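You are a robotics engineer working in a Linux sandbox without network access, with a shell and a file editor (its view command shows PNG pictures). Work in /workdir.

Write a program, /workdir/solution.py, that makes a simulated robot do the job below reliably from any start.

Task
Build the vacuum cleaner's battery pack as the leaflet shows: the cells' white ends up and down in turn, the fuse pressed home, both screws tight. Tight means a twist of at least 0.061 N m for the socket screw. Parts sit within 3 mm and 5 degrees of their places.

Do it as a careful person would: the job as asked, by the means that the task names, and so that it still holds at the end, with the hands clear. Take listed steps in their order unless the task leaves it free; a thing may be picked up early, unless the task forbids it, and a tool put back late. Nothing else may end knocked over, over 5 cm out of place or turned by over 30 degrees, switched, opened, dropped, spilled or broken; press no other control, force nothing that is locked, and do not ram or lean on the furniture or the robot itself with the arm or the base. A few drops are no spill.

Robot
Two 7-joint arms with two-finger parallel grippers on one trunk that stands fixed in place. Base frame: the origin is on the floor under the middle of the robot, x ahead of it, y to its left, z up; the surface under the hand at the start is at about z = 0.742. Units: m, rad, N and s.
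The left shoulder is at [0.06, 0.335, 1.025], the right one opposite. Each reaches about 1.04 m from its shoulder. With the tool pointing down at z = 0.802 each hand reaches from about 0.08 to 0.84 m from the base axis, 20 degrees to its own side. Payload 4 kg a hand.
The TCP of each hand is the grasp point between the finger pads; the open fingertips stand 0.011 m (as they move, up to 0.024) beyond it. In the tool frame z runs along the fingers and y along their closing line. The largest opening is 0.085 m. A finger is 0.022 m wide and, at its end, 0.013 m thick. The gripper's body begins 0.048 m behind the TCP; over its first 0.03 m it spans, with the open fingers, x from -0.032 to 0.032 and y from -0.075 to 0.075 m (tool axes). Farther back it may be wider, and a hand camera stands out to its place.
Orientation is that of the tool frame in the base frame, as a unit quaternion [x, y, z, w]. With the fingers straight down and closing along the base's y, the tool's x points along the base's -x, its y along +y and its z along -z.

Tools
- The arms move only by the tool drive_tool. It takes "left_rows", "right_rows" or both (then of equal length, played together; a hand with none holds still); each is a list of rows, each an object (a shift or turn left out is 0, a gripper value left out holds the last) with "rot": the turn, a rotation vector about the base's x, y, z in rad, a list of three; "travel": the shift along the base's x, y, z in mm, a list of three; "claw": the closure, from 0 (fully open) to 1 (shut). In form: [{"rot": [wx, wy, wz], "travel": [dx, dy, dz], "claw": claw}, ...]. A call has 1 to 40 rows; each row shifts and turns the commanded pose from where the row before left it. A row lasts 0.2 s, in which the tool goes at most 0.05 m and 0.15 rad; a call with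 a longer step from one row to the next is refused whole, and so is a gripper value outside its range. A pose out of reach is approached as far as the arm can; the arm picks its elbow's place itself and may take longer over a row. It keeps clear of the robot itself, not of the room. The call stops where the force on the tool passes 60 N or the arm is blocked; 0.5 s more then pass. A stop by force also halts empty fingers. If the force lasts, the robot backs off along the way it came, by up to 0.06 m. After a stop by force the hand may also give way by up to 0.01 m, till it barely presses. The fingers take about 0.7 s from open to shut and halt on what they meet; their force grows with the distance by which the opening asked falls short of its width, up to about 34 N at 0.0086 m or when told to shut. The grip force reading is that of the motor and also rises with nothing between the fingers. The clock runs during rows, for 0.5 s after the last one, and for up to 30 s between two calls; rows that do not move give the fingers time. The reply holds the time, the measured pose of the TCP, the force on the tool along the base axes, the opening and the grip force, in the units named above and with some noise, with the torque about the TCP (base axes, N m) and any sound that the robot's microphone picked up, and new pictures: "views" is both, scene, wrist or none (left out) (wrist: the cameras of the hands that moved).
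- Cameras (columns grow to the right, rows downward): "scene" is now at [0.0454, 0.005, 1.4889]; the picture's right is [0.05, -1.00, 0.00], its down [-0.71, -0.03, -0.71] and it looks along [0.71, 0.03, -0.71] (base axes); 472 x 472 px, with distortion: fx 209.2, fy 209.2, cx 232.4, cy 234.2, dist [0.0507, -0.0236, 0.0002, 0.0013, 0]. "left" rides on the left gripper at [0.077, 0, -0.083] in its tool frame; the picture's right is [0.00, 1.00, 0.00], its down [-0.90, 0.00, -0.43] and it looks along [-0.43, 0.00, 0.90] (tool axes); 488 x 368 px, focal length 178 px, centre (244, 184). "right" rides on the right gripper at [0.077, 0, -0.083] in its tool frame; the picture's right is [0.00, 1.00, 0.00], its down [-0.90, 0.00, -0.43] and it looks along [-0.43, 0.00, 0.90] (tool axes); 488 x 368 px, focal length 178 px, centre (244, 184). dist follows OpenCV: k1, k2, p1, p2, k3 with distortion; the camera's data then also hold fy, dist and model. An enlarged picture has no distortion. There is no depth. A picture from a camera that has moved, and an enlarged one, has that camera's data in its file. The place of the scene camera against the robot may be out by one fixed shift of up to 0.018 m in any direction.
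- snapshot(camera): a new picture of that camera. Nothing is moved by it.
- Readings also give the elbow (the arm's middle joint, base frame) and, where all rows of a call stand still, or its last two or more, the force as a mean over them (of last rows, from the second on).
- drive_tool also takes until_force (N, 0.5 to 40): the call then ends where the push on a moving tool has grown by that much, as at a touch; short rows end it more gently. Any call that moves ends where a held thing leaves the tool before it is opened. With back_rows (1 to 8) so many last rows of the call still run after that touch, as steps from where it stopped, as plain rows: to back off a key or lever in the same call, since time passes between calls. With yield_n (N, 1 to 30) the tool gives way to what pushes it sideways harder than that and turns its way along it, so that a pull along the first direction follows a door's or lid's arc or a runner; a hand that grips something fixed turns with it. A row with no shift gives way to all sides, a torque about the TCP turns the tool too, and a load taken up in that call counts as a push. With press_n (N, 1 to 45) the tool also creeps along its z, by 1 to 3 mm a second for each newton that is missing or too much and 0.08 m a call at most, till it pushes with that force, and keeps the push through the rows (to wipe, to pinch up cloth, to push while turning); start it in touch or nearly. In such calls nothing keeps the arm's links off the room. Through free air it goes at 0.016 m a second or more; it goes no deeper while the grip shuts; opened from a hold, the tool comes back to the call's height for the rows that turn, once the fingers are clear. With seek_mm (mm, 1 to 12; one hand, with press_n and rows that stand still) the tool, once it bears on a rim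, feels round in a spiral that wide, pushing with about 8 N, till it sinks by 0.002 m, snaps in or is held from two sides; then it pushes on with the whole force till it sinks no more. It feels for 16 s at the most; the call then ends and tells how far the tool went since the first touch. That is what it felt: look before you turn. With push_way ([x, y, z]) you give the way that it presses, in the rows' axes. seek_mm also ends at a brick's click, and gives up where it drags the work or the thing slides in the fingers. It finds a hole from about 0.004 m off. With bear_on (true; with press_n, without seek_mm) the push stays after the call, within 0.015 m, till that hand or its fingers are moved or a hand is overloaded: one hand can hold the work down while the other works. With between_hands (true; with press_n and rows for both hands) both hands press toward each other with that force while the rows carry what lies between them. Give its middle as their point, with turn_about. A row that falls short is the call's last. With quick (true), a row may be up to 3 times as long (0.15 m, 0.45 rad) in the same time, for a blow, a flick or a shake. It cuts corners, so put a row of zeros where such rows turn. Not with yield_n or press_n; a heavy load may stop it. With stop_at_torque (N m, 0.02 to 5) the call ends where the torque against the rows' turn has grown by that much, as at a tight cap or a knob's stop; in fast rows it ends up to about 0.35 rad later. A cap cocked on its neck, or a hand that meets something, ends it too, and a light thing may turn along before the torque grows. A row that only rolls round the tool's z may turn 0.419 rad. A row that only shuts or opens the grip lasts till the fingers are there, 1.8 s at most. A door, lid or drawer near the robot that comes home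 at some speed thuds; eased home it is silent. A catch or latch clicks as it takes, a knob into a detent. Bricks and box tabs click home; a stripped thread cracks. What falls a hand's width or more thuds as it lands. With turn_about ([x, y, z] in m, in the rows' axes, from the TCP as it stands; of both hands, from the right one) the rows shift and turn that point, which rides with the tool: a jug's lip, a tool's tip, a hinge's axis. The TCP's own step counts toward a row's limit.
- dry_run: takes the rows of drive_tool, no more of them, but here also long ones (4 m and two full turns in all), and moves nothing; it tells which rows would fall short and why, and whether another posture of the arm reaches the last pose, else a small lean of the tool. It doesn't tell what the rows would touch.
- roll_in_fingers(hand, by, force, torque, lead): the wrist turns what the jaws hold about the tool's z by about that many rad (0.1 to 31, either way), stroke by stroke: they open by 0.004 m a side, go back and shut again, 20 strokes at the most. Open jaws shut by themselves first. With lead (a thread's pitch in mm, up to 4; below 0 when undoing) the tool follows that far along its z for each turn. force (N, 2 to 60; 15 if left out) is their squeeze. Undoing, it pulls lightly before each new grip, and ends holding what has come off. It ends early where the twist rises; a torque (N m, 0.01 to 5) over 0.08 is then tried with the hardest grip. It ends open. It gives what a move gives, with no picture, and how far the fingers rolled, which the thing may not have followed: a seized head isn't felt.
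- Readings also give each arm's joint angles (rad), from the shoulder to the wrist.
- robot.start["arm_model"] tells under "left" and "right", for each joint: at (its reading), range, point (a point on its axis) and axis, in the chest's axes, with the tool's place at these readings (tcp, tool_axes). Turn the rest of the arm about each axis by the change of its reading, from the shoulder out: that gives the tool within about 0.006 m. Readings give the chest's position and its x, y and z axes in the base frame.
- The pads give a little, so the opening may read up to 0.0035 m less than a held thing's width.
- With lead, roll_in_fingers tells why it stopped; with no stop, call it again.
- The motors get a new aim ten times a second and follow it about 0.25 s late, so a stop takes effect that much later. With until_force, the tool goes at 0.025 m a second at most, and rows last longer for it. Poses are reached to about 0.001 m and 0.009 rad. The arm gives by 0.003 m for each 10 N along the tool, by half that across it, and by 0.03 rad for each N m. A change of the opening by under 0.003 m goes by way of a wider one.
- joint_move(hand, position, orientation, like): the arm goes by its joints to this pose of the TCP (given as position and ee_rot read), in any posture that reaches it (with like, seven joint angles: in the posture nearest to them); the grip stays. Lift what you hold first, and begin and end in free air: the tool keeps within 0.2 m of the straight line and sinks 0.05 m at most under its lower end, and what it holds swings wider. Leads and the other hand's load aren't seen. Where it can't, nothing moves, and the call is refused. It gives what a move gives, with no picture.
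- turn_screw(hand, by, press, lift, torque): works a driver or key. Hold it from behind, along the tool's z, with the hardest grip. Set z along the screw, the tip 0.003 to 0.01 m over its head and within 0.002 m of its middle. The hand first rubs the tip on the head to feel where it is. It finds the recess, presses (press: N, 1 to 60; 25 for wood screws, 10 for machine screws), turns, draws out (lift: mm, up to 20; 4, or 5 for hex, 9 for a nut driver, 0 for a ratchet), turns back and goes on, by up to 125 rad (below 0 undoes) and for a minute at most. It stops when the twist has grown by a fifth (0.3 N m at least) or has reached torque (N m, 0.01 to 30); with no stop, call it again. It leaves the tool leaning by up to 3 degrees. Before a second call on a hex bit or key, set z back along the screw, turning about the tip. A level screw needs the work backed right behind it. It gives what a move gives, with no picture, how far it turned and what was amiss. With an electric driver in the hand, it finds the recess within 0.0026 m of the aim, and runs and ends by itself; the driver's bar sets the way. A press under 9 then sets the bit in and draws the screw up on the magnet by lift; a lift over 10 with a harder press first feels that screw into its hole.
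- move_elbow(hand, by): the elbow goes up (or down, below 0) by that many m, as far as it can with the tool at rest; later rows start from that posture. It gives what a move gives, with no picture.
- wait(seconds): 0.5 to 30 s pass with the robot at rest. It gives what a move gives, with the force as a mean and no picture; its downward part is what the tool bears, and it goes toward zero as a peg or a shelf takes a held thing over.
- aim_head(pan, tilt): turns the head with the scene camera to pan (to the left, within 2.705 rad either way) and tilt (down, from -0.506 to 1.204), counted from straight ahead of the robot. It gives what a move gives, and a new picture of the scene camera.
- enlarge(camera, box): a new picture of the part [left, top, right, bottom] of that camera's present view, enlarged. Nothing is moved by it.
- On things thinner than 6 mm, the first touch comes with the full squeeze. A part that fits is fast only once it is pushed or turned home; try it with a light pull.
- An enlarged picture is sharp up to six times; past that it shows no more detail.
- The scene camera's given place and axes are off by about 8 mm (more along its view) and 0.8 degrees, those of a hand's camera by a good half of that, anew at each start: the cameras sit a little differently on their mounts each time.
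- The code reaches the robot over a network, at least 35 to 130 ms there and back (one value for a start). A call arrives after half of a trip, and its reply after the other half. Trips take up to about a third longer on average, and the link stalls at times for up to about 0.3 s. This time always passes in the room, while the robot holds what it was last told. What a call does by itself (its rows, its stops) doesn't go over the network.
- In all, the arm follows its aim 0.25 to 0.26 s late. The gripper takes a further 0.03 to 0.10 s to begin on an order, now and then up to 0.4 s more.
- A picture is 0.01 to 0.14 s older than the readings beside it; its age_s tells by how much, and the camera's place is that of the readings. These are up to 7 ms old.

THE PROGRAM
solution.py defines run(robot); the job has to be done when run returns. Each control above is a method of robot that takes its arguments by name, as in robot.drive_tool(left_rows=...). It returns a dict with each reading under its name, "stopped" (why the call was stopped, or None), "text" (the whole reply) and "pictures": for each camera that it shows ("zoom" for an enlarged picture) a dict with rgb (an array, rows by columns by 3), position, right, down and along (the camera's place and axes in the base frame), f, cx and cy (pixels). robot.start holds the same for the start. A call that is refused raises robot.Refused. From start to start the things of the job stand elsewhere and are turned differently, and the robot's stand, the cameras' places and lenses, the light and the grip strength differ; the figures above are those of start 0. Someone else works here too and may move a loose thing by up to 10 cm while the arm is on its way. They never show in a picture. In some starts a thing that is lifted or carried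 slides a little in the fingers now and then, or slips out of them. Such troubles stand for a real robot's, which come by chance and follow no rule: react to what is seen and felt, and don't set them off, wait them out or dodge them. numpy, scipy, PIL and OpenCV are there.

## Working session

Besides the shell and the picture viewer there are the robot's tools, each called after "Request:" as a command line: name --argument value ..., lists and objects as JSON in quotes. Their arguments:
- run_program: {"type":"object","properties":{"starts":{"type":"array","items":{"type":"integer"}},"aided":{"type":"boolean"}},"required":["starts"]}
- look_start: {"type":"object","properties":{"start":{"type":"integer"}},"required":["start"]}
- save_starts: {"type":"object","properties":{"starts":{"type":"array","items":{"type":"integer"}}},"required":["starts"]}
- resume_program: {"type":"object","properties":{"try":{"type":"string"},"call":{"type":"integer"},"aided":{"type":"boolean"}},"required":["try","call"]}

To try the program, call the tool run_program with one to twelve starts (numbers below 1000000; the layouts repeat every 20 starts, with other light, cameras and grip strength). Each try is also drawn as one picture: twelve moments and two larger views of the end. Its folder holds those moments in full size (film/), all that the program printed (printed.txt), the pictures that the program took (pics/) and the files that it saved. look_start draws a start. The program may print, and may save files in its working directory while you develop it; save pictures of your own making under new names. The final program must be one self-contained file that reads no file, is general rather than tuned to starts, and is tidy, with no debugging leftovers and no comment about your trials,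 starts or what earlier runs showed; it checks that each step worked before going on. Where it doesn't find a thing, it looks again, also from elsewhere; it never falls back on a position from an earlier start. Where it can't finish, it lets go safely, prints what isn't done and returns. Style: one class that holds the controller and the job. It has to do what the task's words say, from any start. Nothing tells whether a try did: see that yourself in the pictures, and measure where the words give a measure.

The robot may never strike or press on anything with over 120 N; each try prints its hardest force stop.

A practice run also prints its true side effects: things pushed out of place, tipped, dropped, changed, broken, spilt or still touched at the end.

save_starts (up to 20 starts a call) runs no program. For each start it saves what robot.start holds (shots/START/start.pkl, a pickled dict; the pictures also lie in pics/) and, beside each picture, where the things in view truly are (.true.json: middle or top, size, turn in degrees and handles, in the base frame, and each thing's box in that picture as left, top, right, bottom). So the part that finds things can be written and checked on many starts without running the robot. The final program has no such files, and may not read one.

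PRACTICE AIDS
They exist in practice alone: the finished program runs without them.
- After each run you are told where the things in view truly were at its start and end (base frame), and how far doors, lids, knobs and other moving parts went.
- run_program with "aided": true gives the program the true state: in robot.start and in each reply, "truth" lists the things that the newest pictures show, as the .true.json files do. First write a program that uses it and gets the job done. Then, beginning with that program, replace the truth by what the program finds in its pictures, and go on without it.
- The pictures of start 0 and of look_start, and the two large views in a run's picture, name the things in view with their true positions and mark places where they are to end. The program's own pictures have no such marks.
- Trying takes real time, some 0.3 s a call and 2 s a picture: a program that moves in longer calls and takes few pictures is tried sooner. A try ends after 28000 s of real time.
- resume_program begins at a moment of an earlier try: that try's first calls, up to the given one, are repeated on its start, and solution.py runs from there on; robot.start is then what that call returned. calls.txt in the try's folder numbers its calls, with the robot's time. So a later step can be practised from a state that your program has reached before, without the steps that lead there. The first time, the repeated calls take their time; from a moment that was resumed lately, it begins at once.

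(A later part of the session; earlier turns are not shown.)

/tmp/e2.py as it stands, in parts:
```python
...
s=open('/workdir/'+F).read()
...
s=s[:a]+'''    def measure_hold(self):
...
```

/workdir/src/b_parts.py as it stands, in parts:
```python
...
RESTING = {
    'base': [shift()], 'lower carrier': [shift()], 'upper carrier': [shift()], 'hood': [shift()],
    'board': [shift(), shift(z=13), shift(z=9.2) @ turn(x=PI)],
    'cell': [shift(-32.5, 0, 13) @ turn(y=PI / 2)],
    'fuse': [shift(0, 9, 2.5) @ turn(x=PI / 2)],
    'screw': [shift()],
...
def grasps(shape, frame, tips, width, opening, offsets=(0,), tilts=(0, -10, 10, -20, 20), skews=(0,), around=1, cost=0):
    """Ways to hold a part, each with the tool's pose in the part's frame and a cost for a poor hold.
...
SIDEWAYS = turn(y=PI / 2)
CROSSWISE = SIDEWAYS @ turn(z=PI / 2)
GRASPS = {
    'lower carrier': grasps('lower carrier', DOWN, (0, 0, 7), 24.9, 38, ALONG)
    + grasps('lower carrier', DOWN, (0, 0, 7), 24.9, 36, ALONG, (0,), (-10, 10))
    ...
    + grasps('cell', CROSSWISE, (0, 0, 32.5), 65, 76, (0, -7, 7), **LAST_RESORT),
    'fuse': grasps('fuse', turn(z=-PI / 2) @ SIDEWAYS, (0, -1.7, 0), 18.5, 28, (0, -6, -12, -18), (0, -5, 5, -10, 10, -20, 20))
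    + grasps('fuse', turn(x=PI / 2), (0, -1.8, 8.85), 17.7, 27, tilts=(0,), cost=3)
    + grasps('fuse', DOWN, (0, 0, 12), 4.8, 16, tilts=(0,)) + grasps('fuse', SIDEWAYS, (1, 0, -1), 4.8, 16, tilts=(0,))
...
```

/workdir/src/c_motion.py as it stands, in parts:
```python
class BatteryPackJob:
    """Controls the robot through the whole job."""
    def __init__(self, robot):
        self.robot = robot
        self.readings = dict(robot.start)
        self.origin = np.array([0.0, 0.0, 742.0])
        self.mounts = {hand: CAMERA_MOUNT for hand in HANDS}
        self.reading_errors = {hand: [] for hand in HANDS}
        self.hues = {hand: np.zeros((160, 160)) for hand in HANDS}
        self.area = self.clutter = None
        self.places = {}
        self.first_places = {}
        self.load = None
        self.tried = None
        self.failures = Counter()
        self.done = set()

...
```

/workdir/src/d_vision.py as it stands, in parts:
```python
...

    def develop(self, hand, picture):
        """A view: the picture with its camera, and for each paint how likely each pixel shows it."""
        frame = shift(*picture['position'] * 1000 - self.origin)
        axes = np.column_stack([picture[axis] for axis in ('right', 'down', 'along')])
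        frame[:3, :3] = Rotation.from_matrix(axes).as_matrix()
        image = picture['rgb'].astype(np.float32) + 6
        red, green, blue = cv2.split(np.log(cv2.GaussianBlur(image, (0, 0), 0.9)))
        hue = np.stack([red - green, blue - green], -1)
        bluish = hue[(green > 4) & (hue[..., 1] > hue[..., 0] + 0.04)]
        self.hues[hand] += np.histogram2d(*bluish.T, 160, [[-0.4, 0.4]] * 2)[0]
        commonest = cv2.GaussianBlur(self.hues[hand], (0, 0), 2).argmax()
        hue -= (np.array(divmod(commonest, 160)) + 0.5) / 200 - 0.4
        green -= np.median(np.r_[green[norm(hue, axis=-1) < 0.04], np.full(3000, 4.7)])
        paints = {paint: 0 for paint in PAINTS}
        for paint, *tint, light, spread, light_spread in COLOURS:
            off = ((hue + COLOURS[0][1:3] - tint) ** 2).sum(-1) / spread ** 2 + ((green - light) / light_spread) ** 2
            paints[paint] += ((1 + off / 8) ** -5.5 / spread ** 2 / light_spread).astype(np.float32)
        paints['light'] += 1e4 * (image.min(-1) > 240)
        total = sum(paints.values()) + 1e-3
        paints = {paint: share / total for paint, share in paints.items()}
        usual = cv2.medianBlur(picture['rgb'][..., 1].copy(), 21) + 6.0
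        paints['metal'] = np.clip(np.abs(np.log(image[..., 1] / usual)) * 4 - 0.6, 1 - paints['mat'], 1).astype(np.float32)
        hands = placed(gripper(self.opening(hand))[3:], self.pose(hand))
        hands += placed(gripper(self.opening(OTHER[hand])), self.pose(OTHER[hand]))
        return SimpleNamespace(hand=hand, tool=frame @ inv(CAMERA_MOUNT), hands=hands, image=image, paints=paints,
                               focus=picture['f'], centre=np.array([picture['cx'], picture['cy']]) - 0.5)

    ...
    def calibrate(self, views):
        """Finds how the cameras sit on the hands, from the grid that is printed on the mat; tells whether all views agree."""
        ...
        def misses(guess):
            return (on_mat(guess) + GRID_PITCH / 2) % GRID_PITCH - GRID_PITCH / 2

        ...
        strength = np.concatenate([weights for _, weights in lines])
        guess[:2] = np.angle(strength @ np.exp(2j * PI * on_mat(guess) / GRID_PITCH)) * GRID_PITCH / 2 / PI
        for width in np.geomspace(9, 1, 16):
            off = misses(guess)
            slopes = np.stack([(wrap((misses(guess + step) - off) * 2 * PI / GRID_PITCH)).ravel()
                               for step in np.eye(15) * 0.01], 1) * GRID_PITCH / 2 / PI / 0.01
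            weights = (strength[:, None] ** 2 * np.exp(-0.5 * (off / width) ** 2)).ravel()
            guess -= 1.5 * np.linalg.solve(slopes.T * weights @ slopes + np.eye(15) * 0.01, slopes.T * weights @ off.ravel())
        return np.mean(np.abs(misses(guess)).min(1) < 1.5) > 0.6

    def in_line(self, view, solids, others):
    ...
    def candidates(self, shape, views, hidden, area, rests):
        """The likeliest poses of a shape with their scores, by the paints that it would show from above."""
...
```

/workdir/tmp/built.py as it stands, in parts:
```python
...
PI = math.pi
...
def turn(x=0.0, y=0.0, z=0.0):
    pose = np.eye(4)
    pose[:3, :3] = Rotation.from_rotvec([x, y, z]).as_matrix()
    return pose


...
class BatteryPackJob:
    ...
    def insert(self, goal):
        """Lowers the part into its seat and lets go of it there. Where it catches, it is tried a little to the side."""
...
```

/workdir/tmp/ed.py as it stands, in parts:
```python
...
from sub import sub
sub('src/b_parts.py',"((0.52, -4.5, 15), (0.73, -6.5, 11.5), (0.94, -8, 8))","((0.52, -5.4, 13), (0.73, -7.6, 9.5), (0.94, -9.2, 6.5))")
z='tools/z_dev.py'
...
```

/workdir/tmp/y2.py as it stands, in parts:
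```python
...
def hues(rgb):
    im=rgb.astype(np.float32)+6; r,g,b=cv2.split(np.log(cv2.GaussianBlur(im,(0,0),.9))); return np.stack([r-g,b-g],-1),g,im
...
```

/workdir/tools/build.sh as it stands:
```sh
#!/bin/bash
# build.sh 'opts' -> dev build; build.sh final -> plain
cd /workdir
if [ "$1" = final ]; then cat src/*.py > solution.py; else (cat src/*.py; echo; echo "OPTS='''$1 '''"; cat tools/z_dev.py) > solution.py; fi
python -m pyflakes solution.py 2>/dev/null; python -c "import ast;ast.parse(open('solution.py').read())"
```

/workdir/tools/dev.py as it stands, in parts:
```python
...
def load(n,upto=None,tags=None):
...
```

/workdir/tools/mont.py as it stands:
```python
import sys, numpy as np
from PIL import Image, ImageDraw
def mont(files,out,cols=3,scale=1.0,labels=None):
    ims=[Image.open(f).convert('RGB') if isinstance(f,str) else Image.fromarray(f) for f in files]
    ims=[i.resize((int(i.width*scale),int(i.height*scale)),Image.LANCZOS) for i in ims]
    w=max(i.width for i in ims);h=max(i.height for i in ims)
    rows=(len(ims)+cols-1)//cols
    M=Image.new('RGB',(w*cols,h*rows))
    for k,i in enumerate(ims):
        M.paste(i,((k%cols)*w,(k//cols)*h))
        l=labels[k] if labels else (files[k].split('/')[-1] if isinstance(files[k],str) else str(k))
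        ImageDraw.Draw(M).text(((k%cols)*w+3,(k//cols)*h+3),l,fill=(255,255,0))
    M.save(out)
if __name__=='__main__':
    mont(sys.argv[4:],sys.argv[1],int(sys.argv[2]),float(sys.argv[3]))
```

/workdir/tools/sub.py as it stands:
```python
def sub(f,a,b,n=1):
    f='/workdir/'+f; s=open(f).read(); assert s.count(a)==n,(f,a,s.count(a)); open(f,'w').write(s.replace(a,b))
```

```bash
cd /workdir && cat tools/z_dev.py tools/dev.py tools/sub.py; cat tmp/y2.py; ls; ls runs 2>/dev/null | tail
```

```text
# ======== development only ========
import pickle, time, sys, traceback
np.set_printoptions(precision=1, suppress=True, linewidth=200)
TRUE_NAMES={'lower carrier':'lower cell carrier','upper carrier':'upper cell carrier','board':'protection board','hood':'pack hood','base':'pack base','fuse':'pack fuse','screw':'socket screw','driver':'hex screwdriver','cell':'pack cell'}
class Done(BaseException): pass
class Dev(BatteryPackJob):
    def __init__(s, robot):
        super().__init__(robot); s.n=0; s.armed=None; s.rng=np.random.default_rng(); s.f=open('log.txt','w'); s.pics=[]; s.fits=[]; s.truth=[]; s.t0=time.time(); s.opts={}; exec(OPTS,s.opts)
        if 'variants' in s.opts:
            import os
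            for i in range(99):
                try: os.close(os.open(f'/workdir/tmp/lock{i}',os.O_CREAT|os.O_EXCL)); break
                except FileExistsError: pass
            s.opts.update(s.opts['variants'][i%len(s.opts['variants'])]); s.note('VARIANT',i)
        globals()['TRIES']=s.opts.get('tries',3); s.to_drop=list(s.opts.get('drop',[]))
    def note(s,*a):
        print(f'[{s.n} t={s.readings["time_s"]:.0f} r={time.time()-s.t0:.0f}]',*[round(float(x),2) if isinstance(x,float) else x for x in a],file=s.f,flush=True)
    def send(s,control,**kw):
        s.n+=1; L=s.load
        if s.armed is not None and L and control=='drive_tool' and L.hand+'_rows' in kw and 'press_n' not in kw:
            rows=kw[L.hand+'_rows']
            if len(rows)>s.armed:
                k=s.armed; s.armed=None; rows=rows[:k+3]; rows[k]=dict(rows[k],claw=max(0.,1-(L.grasp.width+7)/FULL_OPENING))
                s.readings.update(s.robot.drive_tool(**{L.hand+'_rows':rows})); s.note('DROP',L.name,s.carried()[:3,3])
                control,kw='wait',dict(seconds=2)
            else: s.armed-=len(rows)
        try: r=super().send(control,**kw)
        except Exception as e: s.note('  EXC',control,sys._getframe(1).f_code.co_name,e); raise
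        if 'truth' in r and control=='enlarge':
            t=r['truth']; s.truth+=t['things'] if isinstance(t,dict) else t
        if control=='wait': s.truth=[]
        if control=='turn_screw': s.note('  TURN',r.get('turned'),r['stopped'],r[kw['hand']+'_torque'],r[kw['hand']+'_contact_force'],r[kw['hand']+'_joint angles'][6])
        lines=[l for l in r['text'].split('\n') if not any(l.startswith(k+':') for k in s.readings) and l.strip() and not l.startswith(('chest','head','truth','left_','right_'))]
        if control!='enlarge' and (lines or r['stopped']) and 'as was asked' not in (r['stopped'] or '') and 'amount asked' not in (r['stopped'] or '') or 'heard' in r['text'] or 'sound' in r['text']: s.note('  TEXT',control,r['stopped'],' | '.join(lines)[:400])
        return r
    def develop(s,hand,picture):
        v=super().develop(hand,picture); v.id=len(s.pics)
        s.pics.append(dict(hand=hand,picture=dict(picture,rgb=cv2.imencode('.png',picture['rgb'])[1]),readings={k:x for k,x in s.readings.items() if k not in('pictures','text','truth','arm_model')},errors={h:list(e) for h,e in s.reading_errors.items()}))
        return v
    def versus(s,shape,pose):
        c=carry(pose,corners(SHAPES[shape])); m=(c.min(0)+c.max(0))/2
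        T=[x for x in s.truth if x['name']==TRUE_NAMES.get(shape)]
        if not T: return ''
        x=min(T,key=lambda x:norm(np.array(x['centre'])*1000-s.origin-m)); l=corners(SHAPES[shape]); m=carry(pose,(l.min(0)+l.max(0))/2)
        return f"err {m-(np.array(x['centre'])*1000-s.origin)} foot {c[:,2].min()-x['foot_top_z'][0]*1000+742:.1f} tilt {np.degrees(np.arccos(np.clip(pose[2,2],-1,1))):.1f}/{x['tilt']}"
    def fit(s,shape,pose,views,others,slack,pivot=None,span=8.0):
        P,q=super().fit(shape,pose,views,others,slack,pivot,span); who=sys._getframe(1).f_code.co_name
        if who=='best_fit': who=sys._getframe(2).f_code.co_name
        if who not in('find','rated'):
            ref=pivot if pivot is not None else shift(*carry(pose,SHAPES[shape][0].corners.mean(0))); D=inv(ref)@P@inv(pose)@ref
            s.note('  fit',len(s.fits),who,shape,f'q={q:.2f}','d',D[:3,3],np.degrees(Rotation.from_matrix(D[:3,:3]).as_rotvec()),s.versus(shape,P))
            s.fits.append(dict(who=who,shape=shape,pose=pose,views=[v.id for v in views],places=dict(s.places),slack=slack,pivot=pivot,span=span,result=P,q=q,truth=list(s.truth),mounts=dict(s.mounts)))
        return P,q
    def find(s,name,views,area,*a):
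        r=super().find(name,views,area,*a); s.note('  find',name,[round(float(q),2) for _,q in r[:4]],r[0][0][:3,3],s.versus(kind(name),r[0][0]) if len(views)==2 else ''); return r
    def plan(s,name,*a,**k):
        p=super().plan(name,*a,**k)
        s.note('  plan',name,p.cost,*([p.pick.hand,p.pick.index,p.put.hand,p.put.index] if p.cost<1e9 else []),a[2:]); return p
    def feel(s,hand,goal,force=8,step=5):
        r=super().feel(hand,goal,force,step); d=step_between(goal,s.pose(hand))[0]
        if r or step<4: s.note('  feel',sys._getframe(1).f_code.co_name,r,d,s.readings[hand+'_contact_force'])
        return r
    def height_over(s,goal):
        h=super().height_over(goal)
        if h!=getattr(s,'lasth',0): s.note('  over',h,s.readings[s.load.hand+'_contact_force'])
        s.lasth=h; return h
    def set_aside(s,name): s.note('ASIDE',name); return super().set_aside(name)
    def recover(s):
        s.note('RECOVER',s.tried)
        try: return super().recover()
        except Exception as e:
            s.note('SETBACK(recover)',e)
            if not isinstance(e,Setback): traceback.print_exc(file=s.f)
            raise
    def step(s,action,name):
        if name in s.opts.get('skip',[]) or action in s.opts.get('skip',[]): return
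        s.note('STEP',action,name)
        try:
            if action=='install' and name in s.opts.get('dry',[]):
                seat=s.places['base']@shift(z=64); s.bring_over(s.fetch(name,[seat@w for w in ways(PLACINGS.get(kind(name),1))]),120); s.set_aside(name)
            else: getattr(BatteryPackJob,action)(s,name)
        except Exception as e:
            s.note('SETBACK',e)
            if not isinstance(e,Setback): traceback.print_exc(file=s.f)
            raise
        finally: s.save()
        if (action,name)==s.opts.get('last'): raise Done
    def survey(s,name): s.step('survey',name)
    def install(s,name): s.step('install',name)
    def tighten(s,name): s.step('tighten',name)
    def stow(s,name): s.step('stow',name)
    def press(s,hand,point,force):
        h=super().press(hand,point,force); s.note('  press',h); return h
    def grip(s,name,option):
        try: super().grip(name,option)
        finally: s.note('  grip',name,option.hand,option.index,s.opening(option.hand),s.readings[option.hand+'_contact_force'])
        if name in s.to_drop: s.to_drop.remove(name); s.armed=int(s.rng.integers(*s.opts.get('rows',(6,26))))
    def find_fallen(s,name,views,area,hints):
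        t=time.time(); P,q=BatteryPackJob.find_fallen(s,name,views,area,hints)
        s.note('  fallen',len(s.fits),name,f'q={q:.2f}',P[:3,3],P[2,:3]*10,s.versus(kind(name),P),f'{time.time()-t:.0f}s')
        s.fits.append(dict(who='fallen',shape=kind(name),name=name,pose=P,area=area,hints=hints,views=[v.id for v in views],places=dict(s.places),result=P,q=q,truth=list(s.truth),mounts=dict(s.mounts)))
        return P,q
    def dry(s,name):
        if name=='driver':
            s.bring_over(s.fetch(name,[shift(*carry(s.places['base'],[75,0,113]))@w for w in ways(8)],3),125); s.armed=None; return BatteryPackJob.stow(s,name)
        height={'hood':10,'lower carrier':4,'fuse':77,'screw':91,'cell':6}.get(kind(name),64)
        seat=s.places['base']@shift(z=height)
        if name in CELLS[3:]: seat=seat@shift(z=65)@turn(x=PI)
        s.bring_over(s.fetch(name,[seat@w for w in ways(PLACINGS.get(kind(name),1))],93 if name=='hood' else 30),120); s.armed=None
        if kind(name)=='cell': s.insert_in_tray(name)
        else: s.set_aside(name)
    def insert_in_tray(s,name): s.set_aside(name)
    def cycles(s):
        well=True
        for name in s.opts['cycle']:
            if time.time()-s.t0>s.opts['limit']: break
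            if name=='+none': continue
            if name.startswith('+'): s.attempt(s.install,name[1:]); s.done.add(('install',name[1:])); continue
            if s.load: s.attempt(s.withdraw)
            s.to_drop=[name]; s.note('CYCLE',name); well=True; s.tried=None; s.failures.clear()
            for k in range(4):
                try:
                    if not well: s.recover()
                    s.dry(name); well=True; break
                except Exception as e:
                    well=False; s.armed=None; s.note('SETBACK',e)
                    if not isinstance(e,Setback): traceback.print_exc(file=s.f)
                    if 'nowhere' in str(e) or time.time()-s.t0>s.opts['limit']+400: break
            s.note('RESULT',name,'ok' if well else 'FAILED',k,'undropped' if s.to_drop else ''); s.save()
            if not well:
                s.attempt(s.free_hands); s.opts['cycle'][:]=[n if n!=name else '+none' for n in s.opts['cycle']]
    def state(s,tag):
        h=s.load.hand; s.note('  S',tag,'tip',s.carried()[:3,3]-np.r_[s.head,0],f'roll {s.roll(h):.2f}',s.readings[h+'_contact_force'],s.readings[h+'_torque'][2])
    def aim(s,name,nudge,height):
        super().aim(name,nudge,height); s.head=s.places[name][:2,3]; x=''
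        for e in s.truth:
            c=np.array(e['centre'])*1000-s.origin
            if e['name']=='socket screw' and norm(c[:2]-s.head)<20: x=f" screw {c[:2]-s.head} top {e['foot_top_z'][1]*1000-742:.0f} est {s.places[name][2,3]+21:.1f}"+x
            if e['name']=='pack hood': x+=f" hood {e['foot_top_z'][1]*1000-742:.0f}/{e['tilt']}"
        s.state('aim'+x)
    def stroke(s,angle):
        if angle>1: s.state('down')
        r=super().stroke(angle); s.state(f'stroke {r}'); return r
    def draw_out(s,height): super().draw_out(height); s.state('out')
    def save(s): pickle.dump(dict(pics=s.pics,fits=s.fits,hues=s.hues,places=s.places,clutter=getattr(s,'clutter',None)),open('log.pkl','wb'))
def run(robot):
    j=Dev(robot)
    try:
        if 'cycle' in j.opts: j.survey('work area'); j.cycles(); raise Done
        j.run()
        while j.opts.get('persist') and (left:=[x for x in STEPS if x not in j.done]): j.note('GIVEN UP',left[0]); j.done.add(left[0]); j.tried=None; j.run()
        if 'after' in j.opts: exec(open(j.opts['after']).read(),dict(globals(),j=j))
    except Done: pass
    except Exception: traceback.print_exc(); traceback.print_exc(file=j.f)
    j.note('END'); j.save(); print('calls',j.n,'pictures',len(j.pics),'sim',j.readings['time_s'],'real',round(time.time()-j.t0))
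"""Offline harness: the job's vision on logged pictures."""
import os; os.environ["OMP_NUM_THREADS"]=os.environ["OPENBLAS_NUM_THREADS"]="1"
import pickle,sys,glob,time,numpy as np,cv2
sys.path.insert(0,'/workdir/tools')
from mont import mont
np.set_printoptions(precision=2,suppress=True,linewidth=200)
src=''.join(open(f).read() for f in sorted(glob.glob('/workdir/src/*.py')))
open('/workdir/tmp/built.py','w').write(src)
exec(compile(src,'/workdir/tmp/built.py','exec'))
TRUTH=pickle.load(open('/workdir/tmp/truth.pkl','rb'))
NAMES={'lower carrier':'lower cell carrier','upper carrier':'upper cell carrier','board':'protection board','hood':'pack hood','base':'pack base','fuse':'pack fuse','screw':'socket screw','driver':'hex screwdriver','cell':'pack cell'}
def load(n,upto=None,tags=None):
    L=pickle.load(open(f'/workdir/data/{n}.pkl','rb'))
    j=BatteryPackJob(SimpleNamespace(start=L[0][2])); V={}
    V['start']=[j.develop(h,L[0][2]['pictures'][h]) for h in HANDS]
    for v,h in zip(V['start'],HANDS): v.rgb=L[0][2]['pictures'][h]['rgb']
    for t,h,r in L[1:upto]:
        if tags and t not in tags: continue
        j.readings=r; v=j.develop(h,r['pictures']['zoom']); v.rgb=r['pictures']['zoom']['rgb']; V.setdefault(t,[]).append(v)
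    return j,V,L
def true(n,name,k=0):
    t=TRUTH[n]['things'][NAMES[name]][k]; c=np.array(t['centre'])*1000-[0,0,742]; return c,np.radians(t['yaw']),t
def true_base(n):
    c=true(n,'base')[0]; return shift(c[0],c[1]-7,0)@turn(z=-PI/2)
PCOL=dict(mat=(90,120,160),dark=(0,0,0),light=(255,255,255),green=(0,170,0),blue=(0,0,255),tan=(200,150,100),yellow=(255,255,0),red=(255,0,0),orange=(255,128,0))
def painted(v):
    o=sum(v.paints[p][...,None]*np.array(c,np.float32) for p,c in PCOL.items())+(1-sum(v.paints[p] for p in PCOL))[...,None]*np.array([255,0,255])
    return o.clip(0,255).astype(np.uint8)
def mounted(n,upto=None,tags=None):
    j,V,L=load(n,upto,tags); j.mounts=dict(pickle.load(open('/workdir/tmp/mounts.pkl','rb'))[n]); j.places['base']=true_base(n); j.map_corner=true_base(n)[:2,3]+[-150,-470]; return j,V,L
def overlay(j,v,shape,pose,others=[],scale=2,crop=False,img=None):
    im=cv2.resize(v.rgb if img is None else img,None,fx=scale,fy=scale,interpolation=cv2.INTER_CUBIC)
    p,o,a,b=j.outline(v,placed(SHAPES[shape],pose),others+v.hands)
    if len(p):
        off,cl,_,px=j.edges(v,p,o,a,b,.8); uv=(j.project(v,p)+.5)*scale-.5
        for q,f,c,x in zip(uv,off,cl,px): cv2.circle(im,tuple(np.round(q*16).astype(int)),14,(0,255,0) if c>.5 and abs(f)<.4+.8*x else (255,0,255),-1,cv2.LINE_AA,4)
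        if crop:
            c=(uv.min(0)+uv.max(0))/2; r=max(np.ptp(uv,axis=0)/[1.33,1])*.6+10; im=cv2.warpAffine(im,np.array([[184/r,0,244-c[0]*184/r],[0,184/r,184-c[1]*184/r]]),(488,368),flags=cv2.INTER_AREA)
    return im
def wire(j,v,solids,scale=1):
    im=cv2.resize(v.rgb,None,fx=scale,fy=scale)
    for b in solids:
        for q in (j.project(v,b.points)+.5)*scale-.5:
            if abs(q).max()<3000: cv2.circle(im,tuple(np.round(q*16).astype(int)),10,(0,255,0),-1,cv2.LINE_AA,4)
    return im
FLAT=[10,10,.05,.001,.001,.3]
def true_pose(n,name,k=0):
    c,yaw,t=true(n,name,k)
    if name=='base': return true_base(n)
    if name=='fuse': return shift(c[0],c[1],2.5)@turn(z=yaw)@turn(x=PI/2)@shift(z=-9)
    if name=='cell': return shift(*c)@turn(z=yaw+PI/2)@turn(y=PI/2)@shift(z=-32.5)
    return shift(c[0],c[1],8 if name=='driver' else 0)@turn(z=yaw)
def world(n,tags=['survey']):
    j,V,L=mounted(n,tags=tags); j.places['jig']=j.places['base']; j.area=WORK_AREA+j.places['base'][:2,3]
    for sh in ['hood','board','upper carrier','lower carrier','fuse','driver']: j.places[sh]=true_pose(n,sh)
    j.places['stand']=shift(z=-8)@j.places['driver']; j.places['driver']=j.places['driver']@turn(z=PI/8)
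    for k in range(6): j.places[f'cell {k+1}']=true_pose(n,'cell',k)
    for k in range(2): j.places[f'screw {k+1}']=true_pose(n,'screw',k)
    return j,V,L
class Log:
    """A run's log.pkl: views and fits, offline."""
    def __init__(s,run):
        s.dir=glob.glob(f'/workdir/runs/{run}*')[0] if not os.path.isdir(f'/workdir/runs/{run}') else f'/workdir/runs/{run}'
        s.L=pickle.load(open(s.dir+'/log.pkl','rb')); s.fits=s.L['fits']; s.pics=s.L['pics']
        s.j=j=BatteryPackJob(SimpleNamespace(start=s.pics[0]['readings'])); j.hues={h:x.copy() for h,x in s.L['hues'].items()}
        j.places=dict(s.L['places']); j.clutter=s.L['clutter']; j.mounts=dict(s.fits[-1]['mounts']); j.area=WORK_AREA+j.places['base'][:2,3]
    def rgb(s,i): return cv2.imdecode(s.pics[i]['picture']['rgb'],1)
    def view(s,i):
        p=s.pics[i]; s.j.readings=p['readings']; s.j.reading_errors=p['errors']; rgb=s.rgb(i)
        v=s.j.develop(p['hand'],dict(p['picture'],rgb=rgb)); v.rgb=rgb; v.id=i; return v
    def setup(s,k):
        f=s.fits[k]; s.j.places=dict(f['places']); s.j.mounts=dict(f['mounts']); V=[s.view(i) for i in f['views']]
        me=[n for n,p in f['places'].items() if kind(n)==f['shape'] and np.allclose(p,f['pose'])]
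        return f,V,s.j.surroundings(*me)
    def show(s,k,crop=False,pose=None):
        f,V,O=s.setup(k); return [overlay(s.j,v,f['shape'],f['result'] if pose is None else pose,O,scale=2 if crop else 1,crop=crop) for v in V]
def sub(f,a,b,n=1):
    f='/workdir/'+f; s=open(f).read(); assert s.count(a)==n,(f,a,s.count(a)); open(f,'w').write(s.replace(a,b))
import sys; sys.path.insert(0,'/workdir/tools')
from dev import *
def hues(rgb):
    im=rgb.astype(np.float32)+6; r,g,b=cv2.split(np.log(cv2.GaussianBlur(im,(0,0),.9))); return np.stack([r-g,b-g],-1),g,im
def peak(H): 
    B=cv2.GaussianBlur(H,(0,0),2); k=np.array(divmod(B.argmax(),320)); c=(k+.5)/200-.8
    i,j=np.mgrid[:320,:320]; far=np.hypot(i-k[0],j-k[1])>25; k2=np.array(divmod((B*far).argmax(),320))
    return c,(B*far).max()/B.max(),(k2+.5)/200-.8
worst=[]
for d in sorted(glob.glob('/workdir/runs/0[12]*/log.pkl')):
    try: L=pickle.load(open(d,'rb')); P=L['pics']
    except Exception: continue
    for h in HANDS:
        H=np.zeros((320,320)); out=[]; n=0
        old=(np.array(divmod(cv2.GaussianBlur(L['hues'][h],(0,0),2).argmax(),160))+.5)/200-.4 if 'hues' in L and L['hues'][h].shape==(160,160) else None
        for p in P:
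            if p['hand']!=h or p['picture']['f']>320: continue
            hue,g,im=hues(cv2.imdecode(p['picture']['rgb'],1)); m=(g>4)&(im.max(-1)<250)
            H+=np.histogram2d(*hue[m].T,320,[[-.8,.8]]*2)[0]; n+=1
            out.append(peak(H))
            if n==5: break
        if out and old is not None: print(d.split('/')[-2],h[0],old,'first',out[0][0]-old,round(out[0][1],2),'five',out[-1][0]-old,round(out[-1][1],2))
data
exp
pics
runs
shots
solution.py
src
start0
tmp
tools
024_start5
025_start40
025_start46
025_start51
025_start53
026_start40
027_start40
027_start60
028_start40
028_start80
```

```bash
cd /workdir && cp -r src exp/src_v5 && python - <<'E'
import sys; sys.path.insert(0,'tools')
from sub import sub
sub('src/d_vision.py','''        bluish = hue[(green > 4) & (hue[..., 1] > hue[..., 0] + 0.04)]
        self.hues[hand] += np.histogram2d(*bluish.T, 160, [[-0.4, 0.4]] * 2)[0]
        commonest = cv2.GaussianBlur(self.hues[hand], (0, 0), 2).argmax()
        hue -= (np.array(divmod(commonest, 160)) + 0.5) / 200 - 0.4
''','''        hue -= self.hue_of_mat(hand, hue[(green > 4) & (image.max(-1) < 250)])
''')
sub('src/d_vision.py','''    def develop(self, hand, picture):''','''    def hue_of_mat(self, hand, hues):
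        """The hue that the mat has for a camera: the commonest one in its first views."""
        if self.area is None:
            self.hues[hand] += np.histogram2d(*hues.T, 320, [[-0.8, 0.8]] * 2)[0]
        commonest = cv2.GaussianBlur(self.hues[hand], (0, 0), 2).argmax()
        return (np.array(divmod(commonest, 320)) + 0.5) / 200 - 0.8

    def develop(self, hand, picture):''')
sub('src/c_motion.py','np.zeros((160, 160))','np.zeros((320, 320))')
sub('tools/dev.py',"j.hues={h:x.copy() for h,x in s.L['hues'].items()}","j.hues={h:np.pad(x,(320-len(x))//2) for h,x in s.L['hues'].items()}")
sub('src/b_parts.py',"""    'fuse': grasps('fuse', turn(z=-PI / 2) @ SIDEWAYS, (0, -1.7, 0), 18.5, 28, (0, -6, -12, -18), (0, -5, 5, -10, 10, -20, 20))
""","""    'fuse': grasps('fuse', BY_ITS_ENDS, (0, -2.1, 0), 18.5, 28, tilts=(0, 5, 10, 20))
    + grasps('fuse', BY_ITS_ENDS, (0, -2.1, 0), 18.5, 28, (-6, -12, -18), (0, -5, 5, -10, 10, -20, 20))
""")
sub('src/b_parts.py',"CROSSWISE = SIDEWAYS @ turn(z=PI / 2)\n","CROSSWISE = SIDEWAYS @ turn(z=PI / 2)\nBY_ITS_ENDS = turn(z=-PI / 2) @ SIDEWAYS\n")
E
cat > tmp/y3.py <<'E'
import sys; sys.path.insert(0,'/workdir/tools')
from dev import *
for d in sorted(glob.glob('/workdir/runs/02[3-8]*/log.pkl')):
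    try: L=pickle.load(open(d,'rb')); P=L['pics']
    except Exception: continue
    j=BatteryPackJob(SimpleNamespace(start=P[0]['readings']))
    V=[]
    for p in P[:10]:
        j.readings=p['readings']; j.reading_errors=p['errors']
        V.append(j.develop(p['hand'],dict(p['picture'],rgb=cv2.imdecode(p['picture']['rgb'],1))))
    middle=np.array([450,50]); area = middle + np.array([[-220, -300], [220, 300]])
    c=j.candidates('jig', V[:2], [], area, RESTING['jig'])
    j.places={'base':c[0][1]}
    import sys
    loc={}
    def tr(f,e,a):
        if f.f_code.co_name=='calibrate':
            def t2(f,e,a):
                if e=='return': loc.update(f.f_locals)
                return t2
            return t2
    sys.settrace(tr); ok=j.calibrate(V[2:]); sys.settrace(None)
    ag=np.abs(loc['misses'](loc['guess'])).min(1)<1.5
    sh=np.split(ag,np.cumsum([len(p) for p,_ in loc['lines']])[:-1])
    print(d.split('/')[-2],ok,[round(x[0],2) for x in c[:2]],[(len(s),round(s.mean(),2)) for s in sh],loc['guess'][3:])
E
python tmp/y3.py 2>&1 | sed 's/np.float[0-9]*//g'
```

```text
023_start21 True [(0.36), (0.16)] [(8074, (0.9)), (8788, (0.93)), (8046, (0.89)), (9623, (0.92)), (6415, (0.92)), (9380, (0.91)), (7574, (0.9)), (9897, (0.88))] [-1.45  0.31  1.1  -0.79 -1.83  0.68 -0.57 -5.98 -0.85 -0.68 -0.8   0.23]
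023_start25 True [(0.35), (0.17)] [(8684, (0.86)), (8646, (0.92)), (8411, (0.86)), (9480, (0.9)), (7311, (0.91)), (9486, (0.91)), (8086, (0.88)), (9566, (0.89))] [-2.14 -1.14  1.15  2.13  2.65 -1.17 -1.94 -2.81  1.89 -1.55  0.64 -1.37]
023_start32 True [(0.29), (0.14)] [(9428, (0.86)), (8868, (0.93)), (9393, (0.89)), (9878, (0.92)), (7224, (0.93)), (9784, (0.91)), (9104, (0.9)), (10214, (0.89))] [ 1.84  2.16  0.61 -0.68 -0.72 -1.19  2.47  1.99  3.66 -0.84 -0.52  2.13]
023_start36 True [(0.23), (0.12)] [(9804, (0.88)), (7347, (0.95)), (8485, (0.87)), (8723, (0.88)), (6817, (0.92)), (8809, (0.91)), (8763, (0.9)), (8646, (0.89))] [-6.9  -4.15 -2.67 -2.33 -0.24  0.17 -2.24 -4.33  3.93 -1.34 -2.54  1.48]
024_start1 True [(0.33), (0.15)] [(8715, (0.89)), (8209, (0.91)), (9233, (0.87)), (8815, (0.91)), (6870, (0.95)), (8577, (0.91)), (8336, (0.91)), (9679, (0.87))] [ 0.42 -1.94 -6.43  0.29  1.8  -1.34 -2.29  2.31  5.32 -2.42  2.78 -1.37]
024_start2 True [(0.31), (0.14)] [(9493, (0.87)), (8755, (0.92)), (8716, (0.85)), (8590, (0.92)), (7438, (0.94)), (9527, (0.92)), (9253, (0.91)), (10182, (0.89))] [ 0.23 -0.25  7.11  0.18  0.98 -1.09 -0.98  6.23  4.46 -0.42 -0.91 -0.45]
024_start3 True [(0.29), (0.14)] [(10426, (0.87)), (8625, (0.91)), (9712, (0.87)), (9215, (0.9)), (8013, (0.91)), (9405, (0.91)), (10145, (0.9)), (9582, (0.87))] [-1.19 -0.52  0.51  0.61  0.56 -1.04 -2.34  0.66 11.78  1.68 -1.53  0.13]
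024_start5 True [(0.35), (0.16)] [(8501, (0.86)), (8396, (0.9)), (7896, (0.84)), (9551, (0.89)), (6977, (0.91)), (9681, (0.89)), (7966, (0.86)), (9663, (0.86))] [-5.05  1.76 -1.66  2.13  1.02 -1.37  0.9  -3.97  0.64 -0.43 -0.35 -0.89]
025_start40 True [(0.33), (0.15)] [(8880, (0.88)), (8048, (0.93)), (9246, (0.87)), (9107, (0.9)), (6629, (0.91)), (9104, (0.91)), (8573, (0.89)), (9901, (0.9))] [-0.16 -0.21  0.28 -1.52 -3.66 -2.41 -1.19 -1.74 -5.64 -1.15 -0.69 -1.12]
025_start46 True [(0.33), (0.15)] [(9951, (0.87)), (8011, (0.94)), (9539, (0.9)), (8150, (0.89)), (6912, (0.93)), (9146, (0.93)), (8558, (0.87)), (8638, (0.91))] [ 6.18  0.83 -5.76  0.21 -2.49 -0.17 -0.81  2.56  2.75 -1.64  1.7   1.15]
025_start51 True [(0.26), (0.1)] [(11071, (0.88)), (7140, (0.92)), (10498, (0.87)), (9010, (0.88)), (7716, (0.92)), (8497, (0.9)), (10307, (0.89)), (8818, (0.87))] [ 4.26  0.07 -0.37 -0.8   0.55  0.93  5.55  0.84  3.23  2.03  1.4  -2.  ]
025_start53 True [(0.3), (0.14)] [(9359, (0.84)), (8420, (0.93)), (8784, (0.84)), (8797, (0.89)), (7610, (0.93)), (9280, (0.92)), (8511, (0.89)), (9568, (0.89))] [-2.8  -4.01 -8.58 -0.41  0.32  0.55 -2.5  -3.17 -0.3  -0.84  1.58  0.68]
027_start40 True [(0.32), (0.15)] [(8866, (0.89)), (8107, (0.93)), (9224, (0.87)), (9120, (0.9)), (6591, (0.91)), (9054, (0.91)), (8616, (0.89)), (9861, (0.9))] [-0.12 -0.35  0.41 -1.6  -3.53 -2.43 -1.47 -1.67 -5.68 -1.12 -0.61 -1.06]
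027_start60 True [(0.38), (0.16)] [(9213, (0.88)), (7961, (0.94)), (9695, (0.87)), (8914, (0.92)), (6813, (0.93)), (8970, (0.93)), (8756, (0.89)), (9821, (0.93))] [ 1.44  0.66 -5.85 -0.05 -1.14  0.44 -0.95  0.15  2.92  1.07 -0.72  1.09]
028_start40 True [(0.33), (0.15)] [(8817, (0.89)), (8088, (0.94)), (9107, (0.88)), (9008, (0.9)), (6613, (0.91)), (9158, (0.92)), (8649, (0.9)), (9889, (0.89))] [-0.1  -0.32  0.43 -1.53 -3.62 -2.36 -1.36 -1.74 -5.6  -1.11 -0.63 -1.06]
028_start80 True [(0.31), (0.14)] [(9274, (0.85)), (8632, (0.93)), (9842, (0.87)), (9460, (0.92)), (7101, (0.9)), (9452, (0.91)), (8732, (0.88)), (10347, (0.89))] [ 3.38 -1.46  1.93  3.37 -0.36  0.66 -3.16 -0.86 -7.87 -0.45  0.37 -0.94]
```

```bash
cd /workdir && python - <<'E'
import sys; sys.path.insert(0,'tools')
from sub import sub
sub('src/d_vision.py','''        return np.mean(np.abs(misses(guess)).min(1) < 1.5) > 0.6
''','''        on_lines = np.split(np.abs(misses(guess)).min(1) < 1.5, np.cumsum([len(pixels) for pixels, _ in lines])[:-1])
        return all(hits.sum() > 0.5 * len(hits) + 300 for hits in on_lines)
''')
E
python tmp/y3.py 2>&1 | cut -c1-20 | tr '\n' ' '; tools/build.sh "last=('install','lower carrier')"; cat tmp/brief.py tmp/stats.py
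```

```text
023_start21 True [np 023_start25 True [np 023_start32 True [np 023_start36 True [np 024_start1 True [np. 024_start2 True [np. 024_start3 True [np. 024_start5 True [np. 025_start40 True [np 025_start46 True [np 025_start51 True [np 025_start53 True [np 027_start40 True [np 027_start60 True [np 028_start40 True [np 028_start80 True [np import sys,re
last=None; out=[]
for l in open(f'/workdir/runs/{sys.argv[1]}/log.txt'):
    l=l.rstrip(); m=re.search(r'^\[(\d+) .*fit \d+ (\w+) ([a-z ]+) q=(\S+)',l)
    if m and m[2] in('measure_hold','pick','find_base'):
        key=(m[1],m[2],m[3])
        if last and last[0]==key:
            if float(m[4])>last[1]: out[-1]=l; last=(key,float(m[4]))
            continue
        last=(key,float(m[4]))
    else: last=None
    out.append(l)
for l in out:
    if not re.search(sys.argv[2] if len(sys.argv)>2 else 'XXX',l): print(re.sub(r' +',' ',re.sub(r' t=\d+ r=\d+','',l))[:150])
import sys,glob,re,collections,numpy as np
P=collections.defaultdict(list); Q=collections.defaultdict(list)
for f in sorted(sum([glob.glob(f'/workdir/runs/{a}*/log.txt') for a in sys.argv[1:]],[])):
    step=None; last=None
    for l in open(f):
        m=re.search(r'STEP (\w+) ([a-z ]+)',l)
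        if m: step=m[2].strip()
        m=re.search(r'\]   press (\S+)',l)
        if m: P[step].append(float(m[1]))
        m=re.search(r'^\[(\d+) .*fit \d+ (\w+) ([a-z ]+) q=(\S+)',l)
        if m:
            key=(m[2],m[3])
            if last==(m[1],key) and m[2]!='check_pack': Q[key][-1]=max(Q[key][-1],float(m[4]))
            else: Q[key].append(float(m[4]))
            last=(m[1],key)
for k,v in P.items(): print('press',k,v)
for k,v in sorted(Q.items()): print(k,len(v),'low',sorted(v)[:6],'median',round(np.median(v),2))
```

```bash
cd /workdir && tools/build.sh "last=('survey','work area')"
```

```text
(no output)
```

Request:
run_program --starts '[106,119,156,141]' --aided true

```text
start 106: the program ran to its end; ended at 182 s after 47 calls; force stops 0; side effects: none; picture: runs/033_start106/film.png
truly, at the start (base frame, m): lower cell carrier middle [0.346, 0.356, 0.748], turned -99.0 degrees; pack cell middle [0.442, -0.035, 0.755], turned -96.0 degrees; pack cell middle [0.439, -0.067, 0.755], turned -96.0 degrees; pack cell middle [0.435, -0.1, 0.755], turned -96.0 degrees; pack cell middle [0.432, -0.133, 0.755], turned -96.0 degrees; pack cell middle [0.428, -0.166, 0.755], turned -96.0 degrees; pack cell middle [0.425, -0.199, 0.755], turned -96.0 degrees; upper cell carrier middle [0.512, 0.249, 0.75], turned -100.0 degrees; protection board middle [0.386, 0.382, 0.746], turned 81.0 degrees; pack hood middle [0.625, 0.387, 0.787], turned 87.0 degrees; pack fuse middle [0.648, 0.263, 0.744], turned 6.0 degrees; socket screw middle [0.374, 0.238, 0.752], turned -106.0 degrees; socket screw middle [0.348, 0.006, 0.752], turned -60.0 degrees; hex screwdriver middle [0.546, -0.119, 0.823], turned -67.0 degrees; new cell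 tray middle [0.433, -0.117, 0.747], turned -96.0 degrees; board rest middle [0.5, 0.395, 0.748], turned -90.0 degrees
truly, at the end (base frame, m): lower cell carrier middle [0.346, 0.356, 0.748], turned -99.0 degrees; pack cell middle [0.442, -0.035, 0.755], turned -96.0 degrees; pack cell middle [0.439, -0.067, 0.755], turned -96.0 degrees; pack cell middle [0.435, -0.1, 0.755], turned -96.0 degrees; pack cell middle [0.432, -0.133, 0.755], turned -96.0 degrees; pack cell middle [0.428, -0.166, 0.755], turned -96.0 degrees; pack cell middle [0.425, -0.199, 0.755], turned -96.0 degrees; upper cell carrier middle [0.512, 0.249, 0.75], turned -100.0 degrees; protection board middle [0.386, 0.382, 0.746], turned 81.0 degrees; pack hood middle [0.625, 0.387, 0.787], turned 87.0 degrees; pack fuse middle [0.648, 0.263, 0.744], turned 6.0 degrees; socket screw middle [0.348, 0.006, 0.752], turned -60.0 degrees; hex screwdriver middle [0.546, -0.119, 0.823], turned -67.0 degrees; board rest middle [0.5, 0.395, 0.748], turned -90.0 degrees; screwdriver stand middle [0.548, -0.12, 0.765], turned -67.0 degrees; new cell tray middle [0.433, -0.117, 0.747], turned -96.0 degrees
calls 47 pictures 18 sim 182.1 real 626

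start 119: the program ran to its end; ended at 184 s after 47 calls; force stops 0; side effects: none; picture: runs/033_start119/film.png
truly, at the start (base frame, m): lower cell carrier middle [0.417, 0.39, 0.748], turned 86.0 degrees; pack cell middle [0.421, -0.058, 0.755], turned -81.0 degrees; pack cell middle [0.426, -0.09, 0.755], turned -81.0 degrees; pack cell middle [0.431, -0.123, 0.755], turned -81.0 degrees; pack cell middle [0.436, -0.156, 0.755], turned -81.0 degrees; pack cell middle [0.441, -0.188, 0.755], turned -81.0 degrees; pack cell middle [0.446, -0.221, 0.755], turned -81.0 degrees; upper cell carrier middle [0.485, 0.333, 0.75], turned -76.0 degrees; protection board middle [0.575, 0.119, 0.754], turned 52.0 degrees; pack hood middle [0.668, 0.288, 0.787], turned -109.0 degrees; pack fuse middle [0.687, 0.131, 0.744], turned 74.0 degrees; new cell tray middle [0.433, -0.139, 0.747], turned -81.0 degrees; board rest middle [0.55, 0.345, 0.748], turned -90.0 degrees; pack base middle [0.495, 0.112, 0.79], turned -90.0 degrees; fuse block middle [0.615, 0.145, 0.747], turned -90.0 degrees; screw block middle [0.605, -0.045, 0.748], turned -90.0 degrees
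truly, at the end (base frame, m): lower cell carrier middle [0.417, 0.39, 0.748], turned 86.0 degrees; pack cell middle [0.421, -0.058, 0.755], turned -81.0 degrees; pack cell middle [0.426, -0.09, 0.755], turned -81.0 degrees; pack cell middle [0.431, -0.123, 0.755], turned -81.0 degrees; pack cell middle [0.436, -0.156, 0.755], turned -81.0 degrees; pack cell middle [0.441, -0.188, 0.755], turned -81.0 degrees; pack cell middle [0.446, -0.221, 0.755], turned -81.0 degrees; upper cell carrier middle [0.485, 0.333, 0.75], turned -76.0 degrees; protection board middle [0.575, 0.119, 0.754], turned 52.0 degrees; pack hood middle [0.668, 0.288, 0.787], turned -109.0 degrees; pack fuse middle [0.687, 0.131, 0.744], turned 74.0 degrees; socket screw middle [0.426, 0.062, 0.752], turned -151.0 degrees; socket screw middle [0.418, 0.09, 0.752], turned 72.0 degrees; pack base middle [0.495, 0.112, 0.79], turned -90.0 degrees; fuse block middle [0.615, 0.145, 0.747], turned -90.0 degrees; hex screwdriver middle [0.703, -0.106, 0.823], turned -121.0 degrees
calls 47 pictures 18 sim 184.0 real 589

start 156: the program ran to its end; ended at 185 s after 47 calls; force stops 0; side effects: none; picture: runs/033_start156/film.png
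truly, at the start (base frame, m): lower cell carrier middle [0.413, 0.486, 0.748], turned -3.0 degrees; pack cell middle [0.444, -0.028, 0.755], turned -86.0 degrees; pack cell middle [0.446, -0.061, 0.755], turned -86.0 degrees; pack cell middle [0.449, -0.093, 0.755], turned -86.0 degrees; pack cell middle [0.451, -0.126, 0.755], turned -86.0 degrees; pack cell middle [0.453, -0.159, 0.755], turned -86.0 degrees; pack cell middle [0.455, -0.192, 0.755], turned -86.0 degrees; upper cell carrier middle [0.364, 0.178, 0.75], turned -68.0 degrees; protection board middle [0.384, 0.378, 0.747], turned -20.0 degrees; pack hood middle [0.543, 0.303, 0.787], turned 5.0 degrees; pack fuse middle [0.597, 0.124, 0.744], turned 113.0 degrees; hex screwdriver middle [0.579, -0.097, 0.823], turned -75.0 degrees; new cell tray middle [0.45, -0.11, 0.747], turned -86.0 degrees; screwdriver stand middle [0.58, -0.099, 0.765], turned -75.0 degrees; screw block middle [0.555, 0.005, 0.748], turned -90.0 degrees; board rest middle [0.5, 0.395, 0.748], turned -90.0 degrees
truly, at the end (base frame, m): lower cell carrier middle [0.413, 0.486, 0.748], turned -3.0 degrees; pack cell middle [0.444, -0.028, 0.755], turned -86.0 degrees; pack cell middle [0.446, -0.061, 0.755], turned -86.0 degrees; pack cell middle [0.449, -0.093, 0.755], turned -86.0 degrees; pack cell middle [0.451, -0.126, 0.755], turned -86.0 degrees; pack cell middle [0.453, -0.159, 0.755], turned -86.0 degrees; pack cell middle [0.455, -0.192, 0.755], turned -86.0 degrees; upper cell carrier middle [0.364, 0.178, 0.75], turned -68.0 degrees; protection board middle [0.384, 0.378, 0.747], turned -20.0 degrees; pack hood middle [0.543, 0.303, 0.787], turned 5.0 degrees; pack fuse middle [0.597, 0.124, 0.744], turned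 113.0 degrees; socket screw middle [0.619, 0.065, 0.752], turned -95.0 degrees; hex screwdriver middle [0.579, -0.097, 0.823], turned -75.0 degrees; board rest middle [0.5, 0.395, 0.748], turned -90.0 degrees; new cell tray middle [0.45, -0.11, 0.747], turned -86.0 degrees; pack base middle [0.445, 0.162, 0.79], turned -90.0 degrees
calls 47 pictures 18 sim 185.3 real 542

start 141: the program ran to its end; ended at 176 s after 45 calls; force stops 0; side effects: none; picture: runs/033_start141/film.png
truly, at the start (base frame, m): lower cell carrier middle [0.646, 0.372, 0.748], turned -33.0 degrees; pack cell middle [0.49, -0.137, 0.755], turned -81.0 degrees; pack cell middle [0.495, -0.17, 0.755], turned -81.0 degrees; pack cell middle [0.5, -0.203, 0.755], turned -81.0 degrees; pack cell middle [0.505, -0.235, 0.755], turned -81.0 degrees; pack cell middle [0.51, -0.268, 0.755], turned -81.0 degrees; pack cell middle [0.516, -0.3, 0.755], turned -81.0 degrees; upper cell carrier middle [0.46, 0.29, 0.75], turned 94.0 degrees; protection board middle [0.639, 0.174, 0.747], turned 84.0 degrees; pack hood middle [0.723, 0.202, 0.787], turned 78.0 degrees; pack fuse middle [0.63, -0.052, 0.744], turned -121.0 degrees; socket screw middle [0.466, 0.111, 0.752], turned -21.0 degrees; board rest middle [0.6, 0.245, 0.748], turned -90.0 degrees; new cell tray middle [0.503, -0.219, 0.747], turned -81.0 degrees; hex screwdriver middle [0.67, -0.263, 0.823], turned -78.0 degrees; pack base middle [0.545, 0.012, 0.79], turned -90.0 degrees
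truly, at the end (base frame, m): lower cell carrier middle [0.646, 0.372, 0.748], turned -33.0 degrees; pack cell middle [0.49, -0.137, 0.755], turned -81.0 degrees; pack cell middle [0.495, -0.17, 0.755], turned -81.0 degrees; pack cell middle [0.5, -0.203, 0.755], turned -81.0 degrees; pack cell middle [0.505, -0.235, 0.755], turned -81.0 degrees; pack cell middle [0.51, -0.268, 0.755], turned -81.0 degrees; pack cell middle [0.516, -0.3, 0.755], turned -81.0 degrees; upper cell carrier middle [0.46, 0.29, 0.75], turned 94.0 degrees; protection board middle [0.639, 0.174, 0.747], turned 84.0 degrees; pack hood middle [0.723, 0.202, 0.787], turned 78.0 degrees; pack fuse middle [0.63, -0.052, 0.744], turned -121.0 degrees; socket screw middle [0.466, 0.111, 0.752], turned -21.0 degrees; hex screwdriver middle [0.67, -0.263, 0.823], turned -78.0 degrees; board rest middle [0.6, 0.245, 0.748], turned -90.0 degrees; fuse block middle [0.665, 0.045, 0.747], turned -90.0 degrees; pack base middle [0.545, 0.012, 0.79], turned -90.0 degrees
calls 45 pictures 18 sim 176.0 real 482
```

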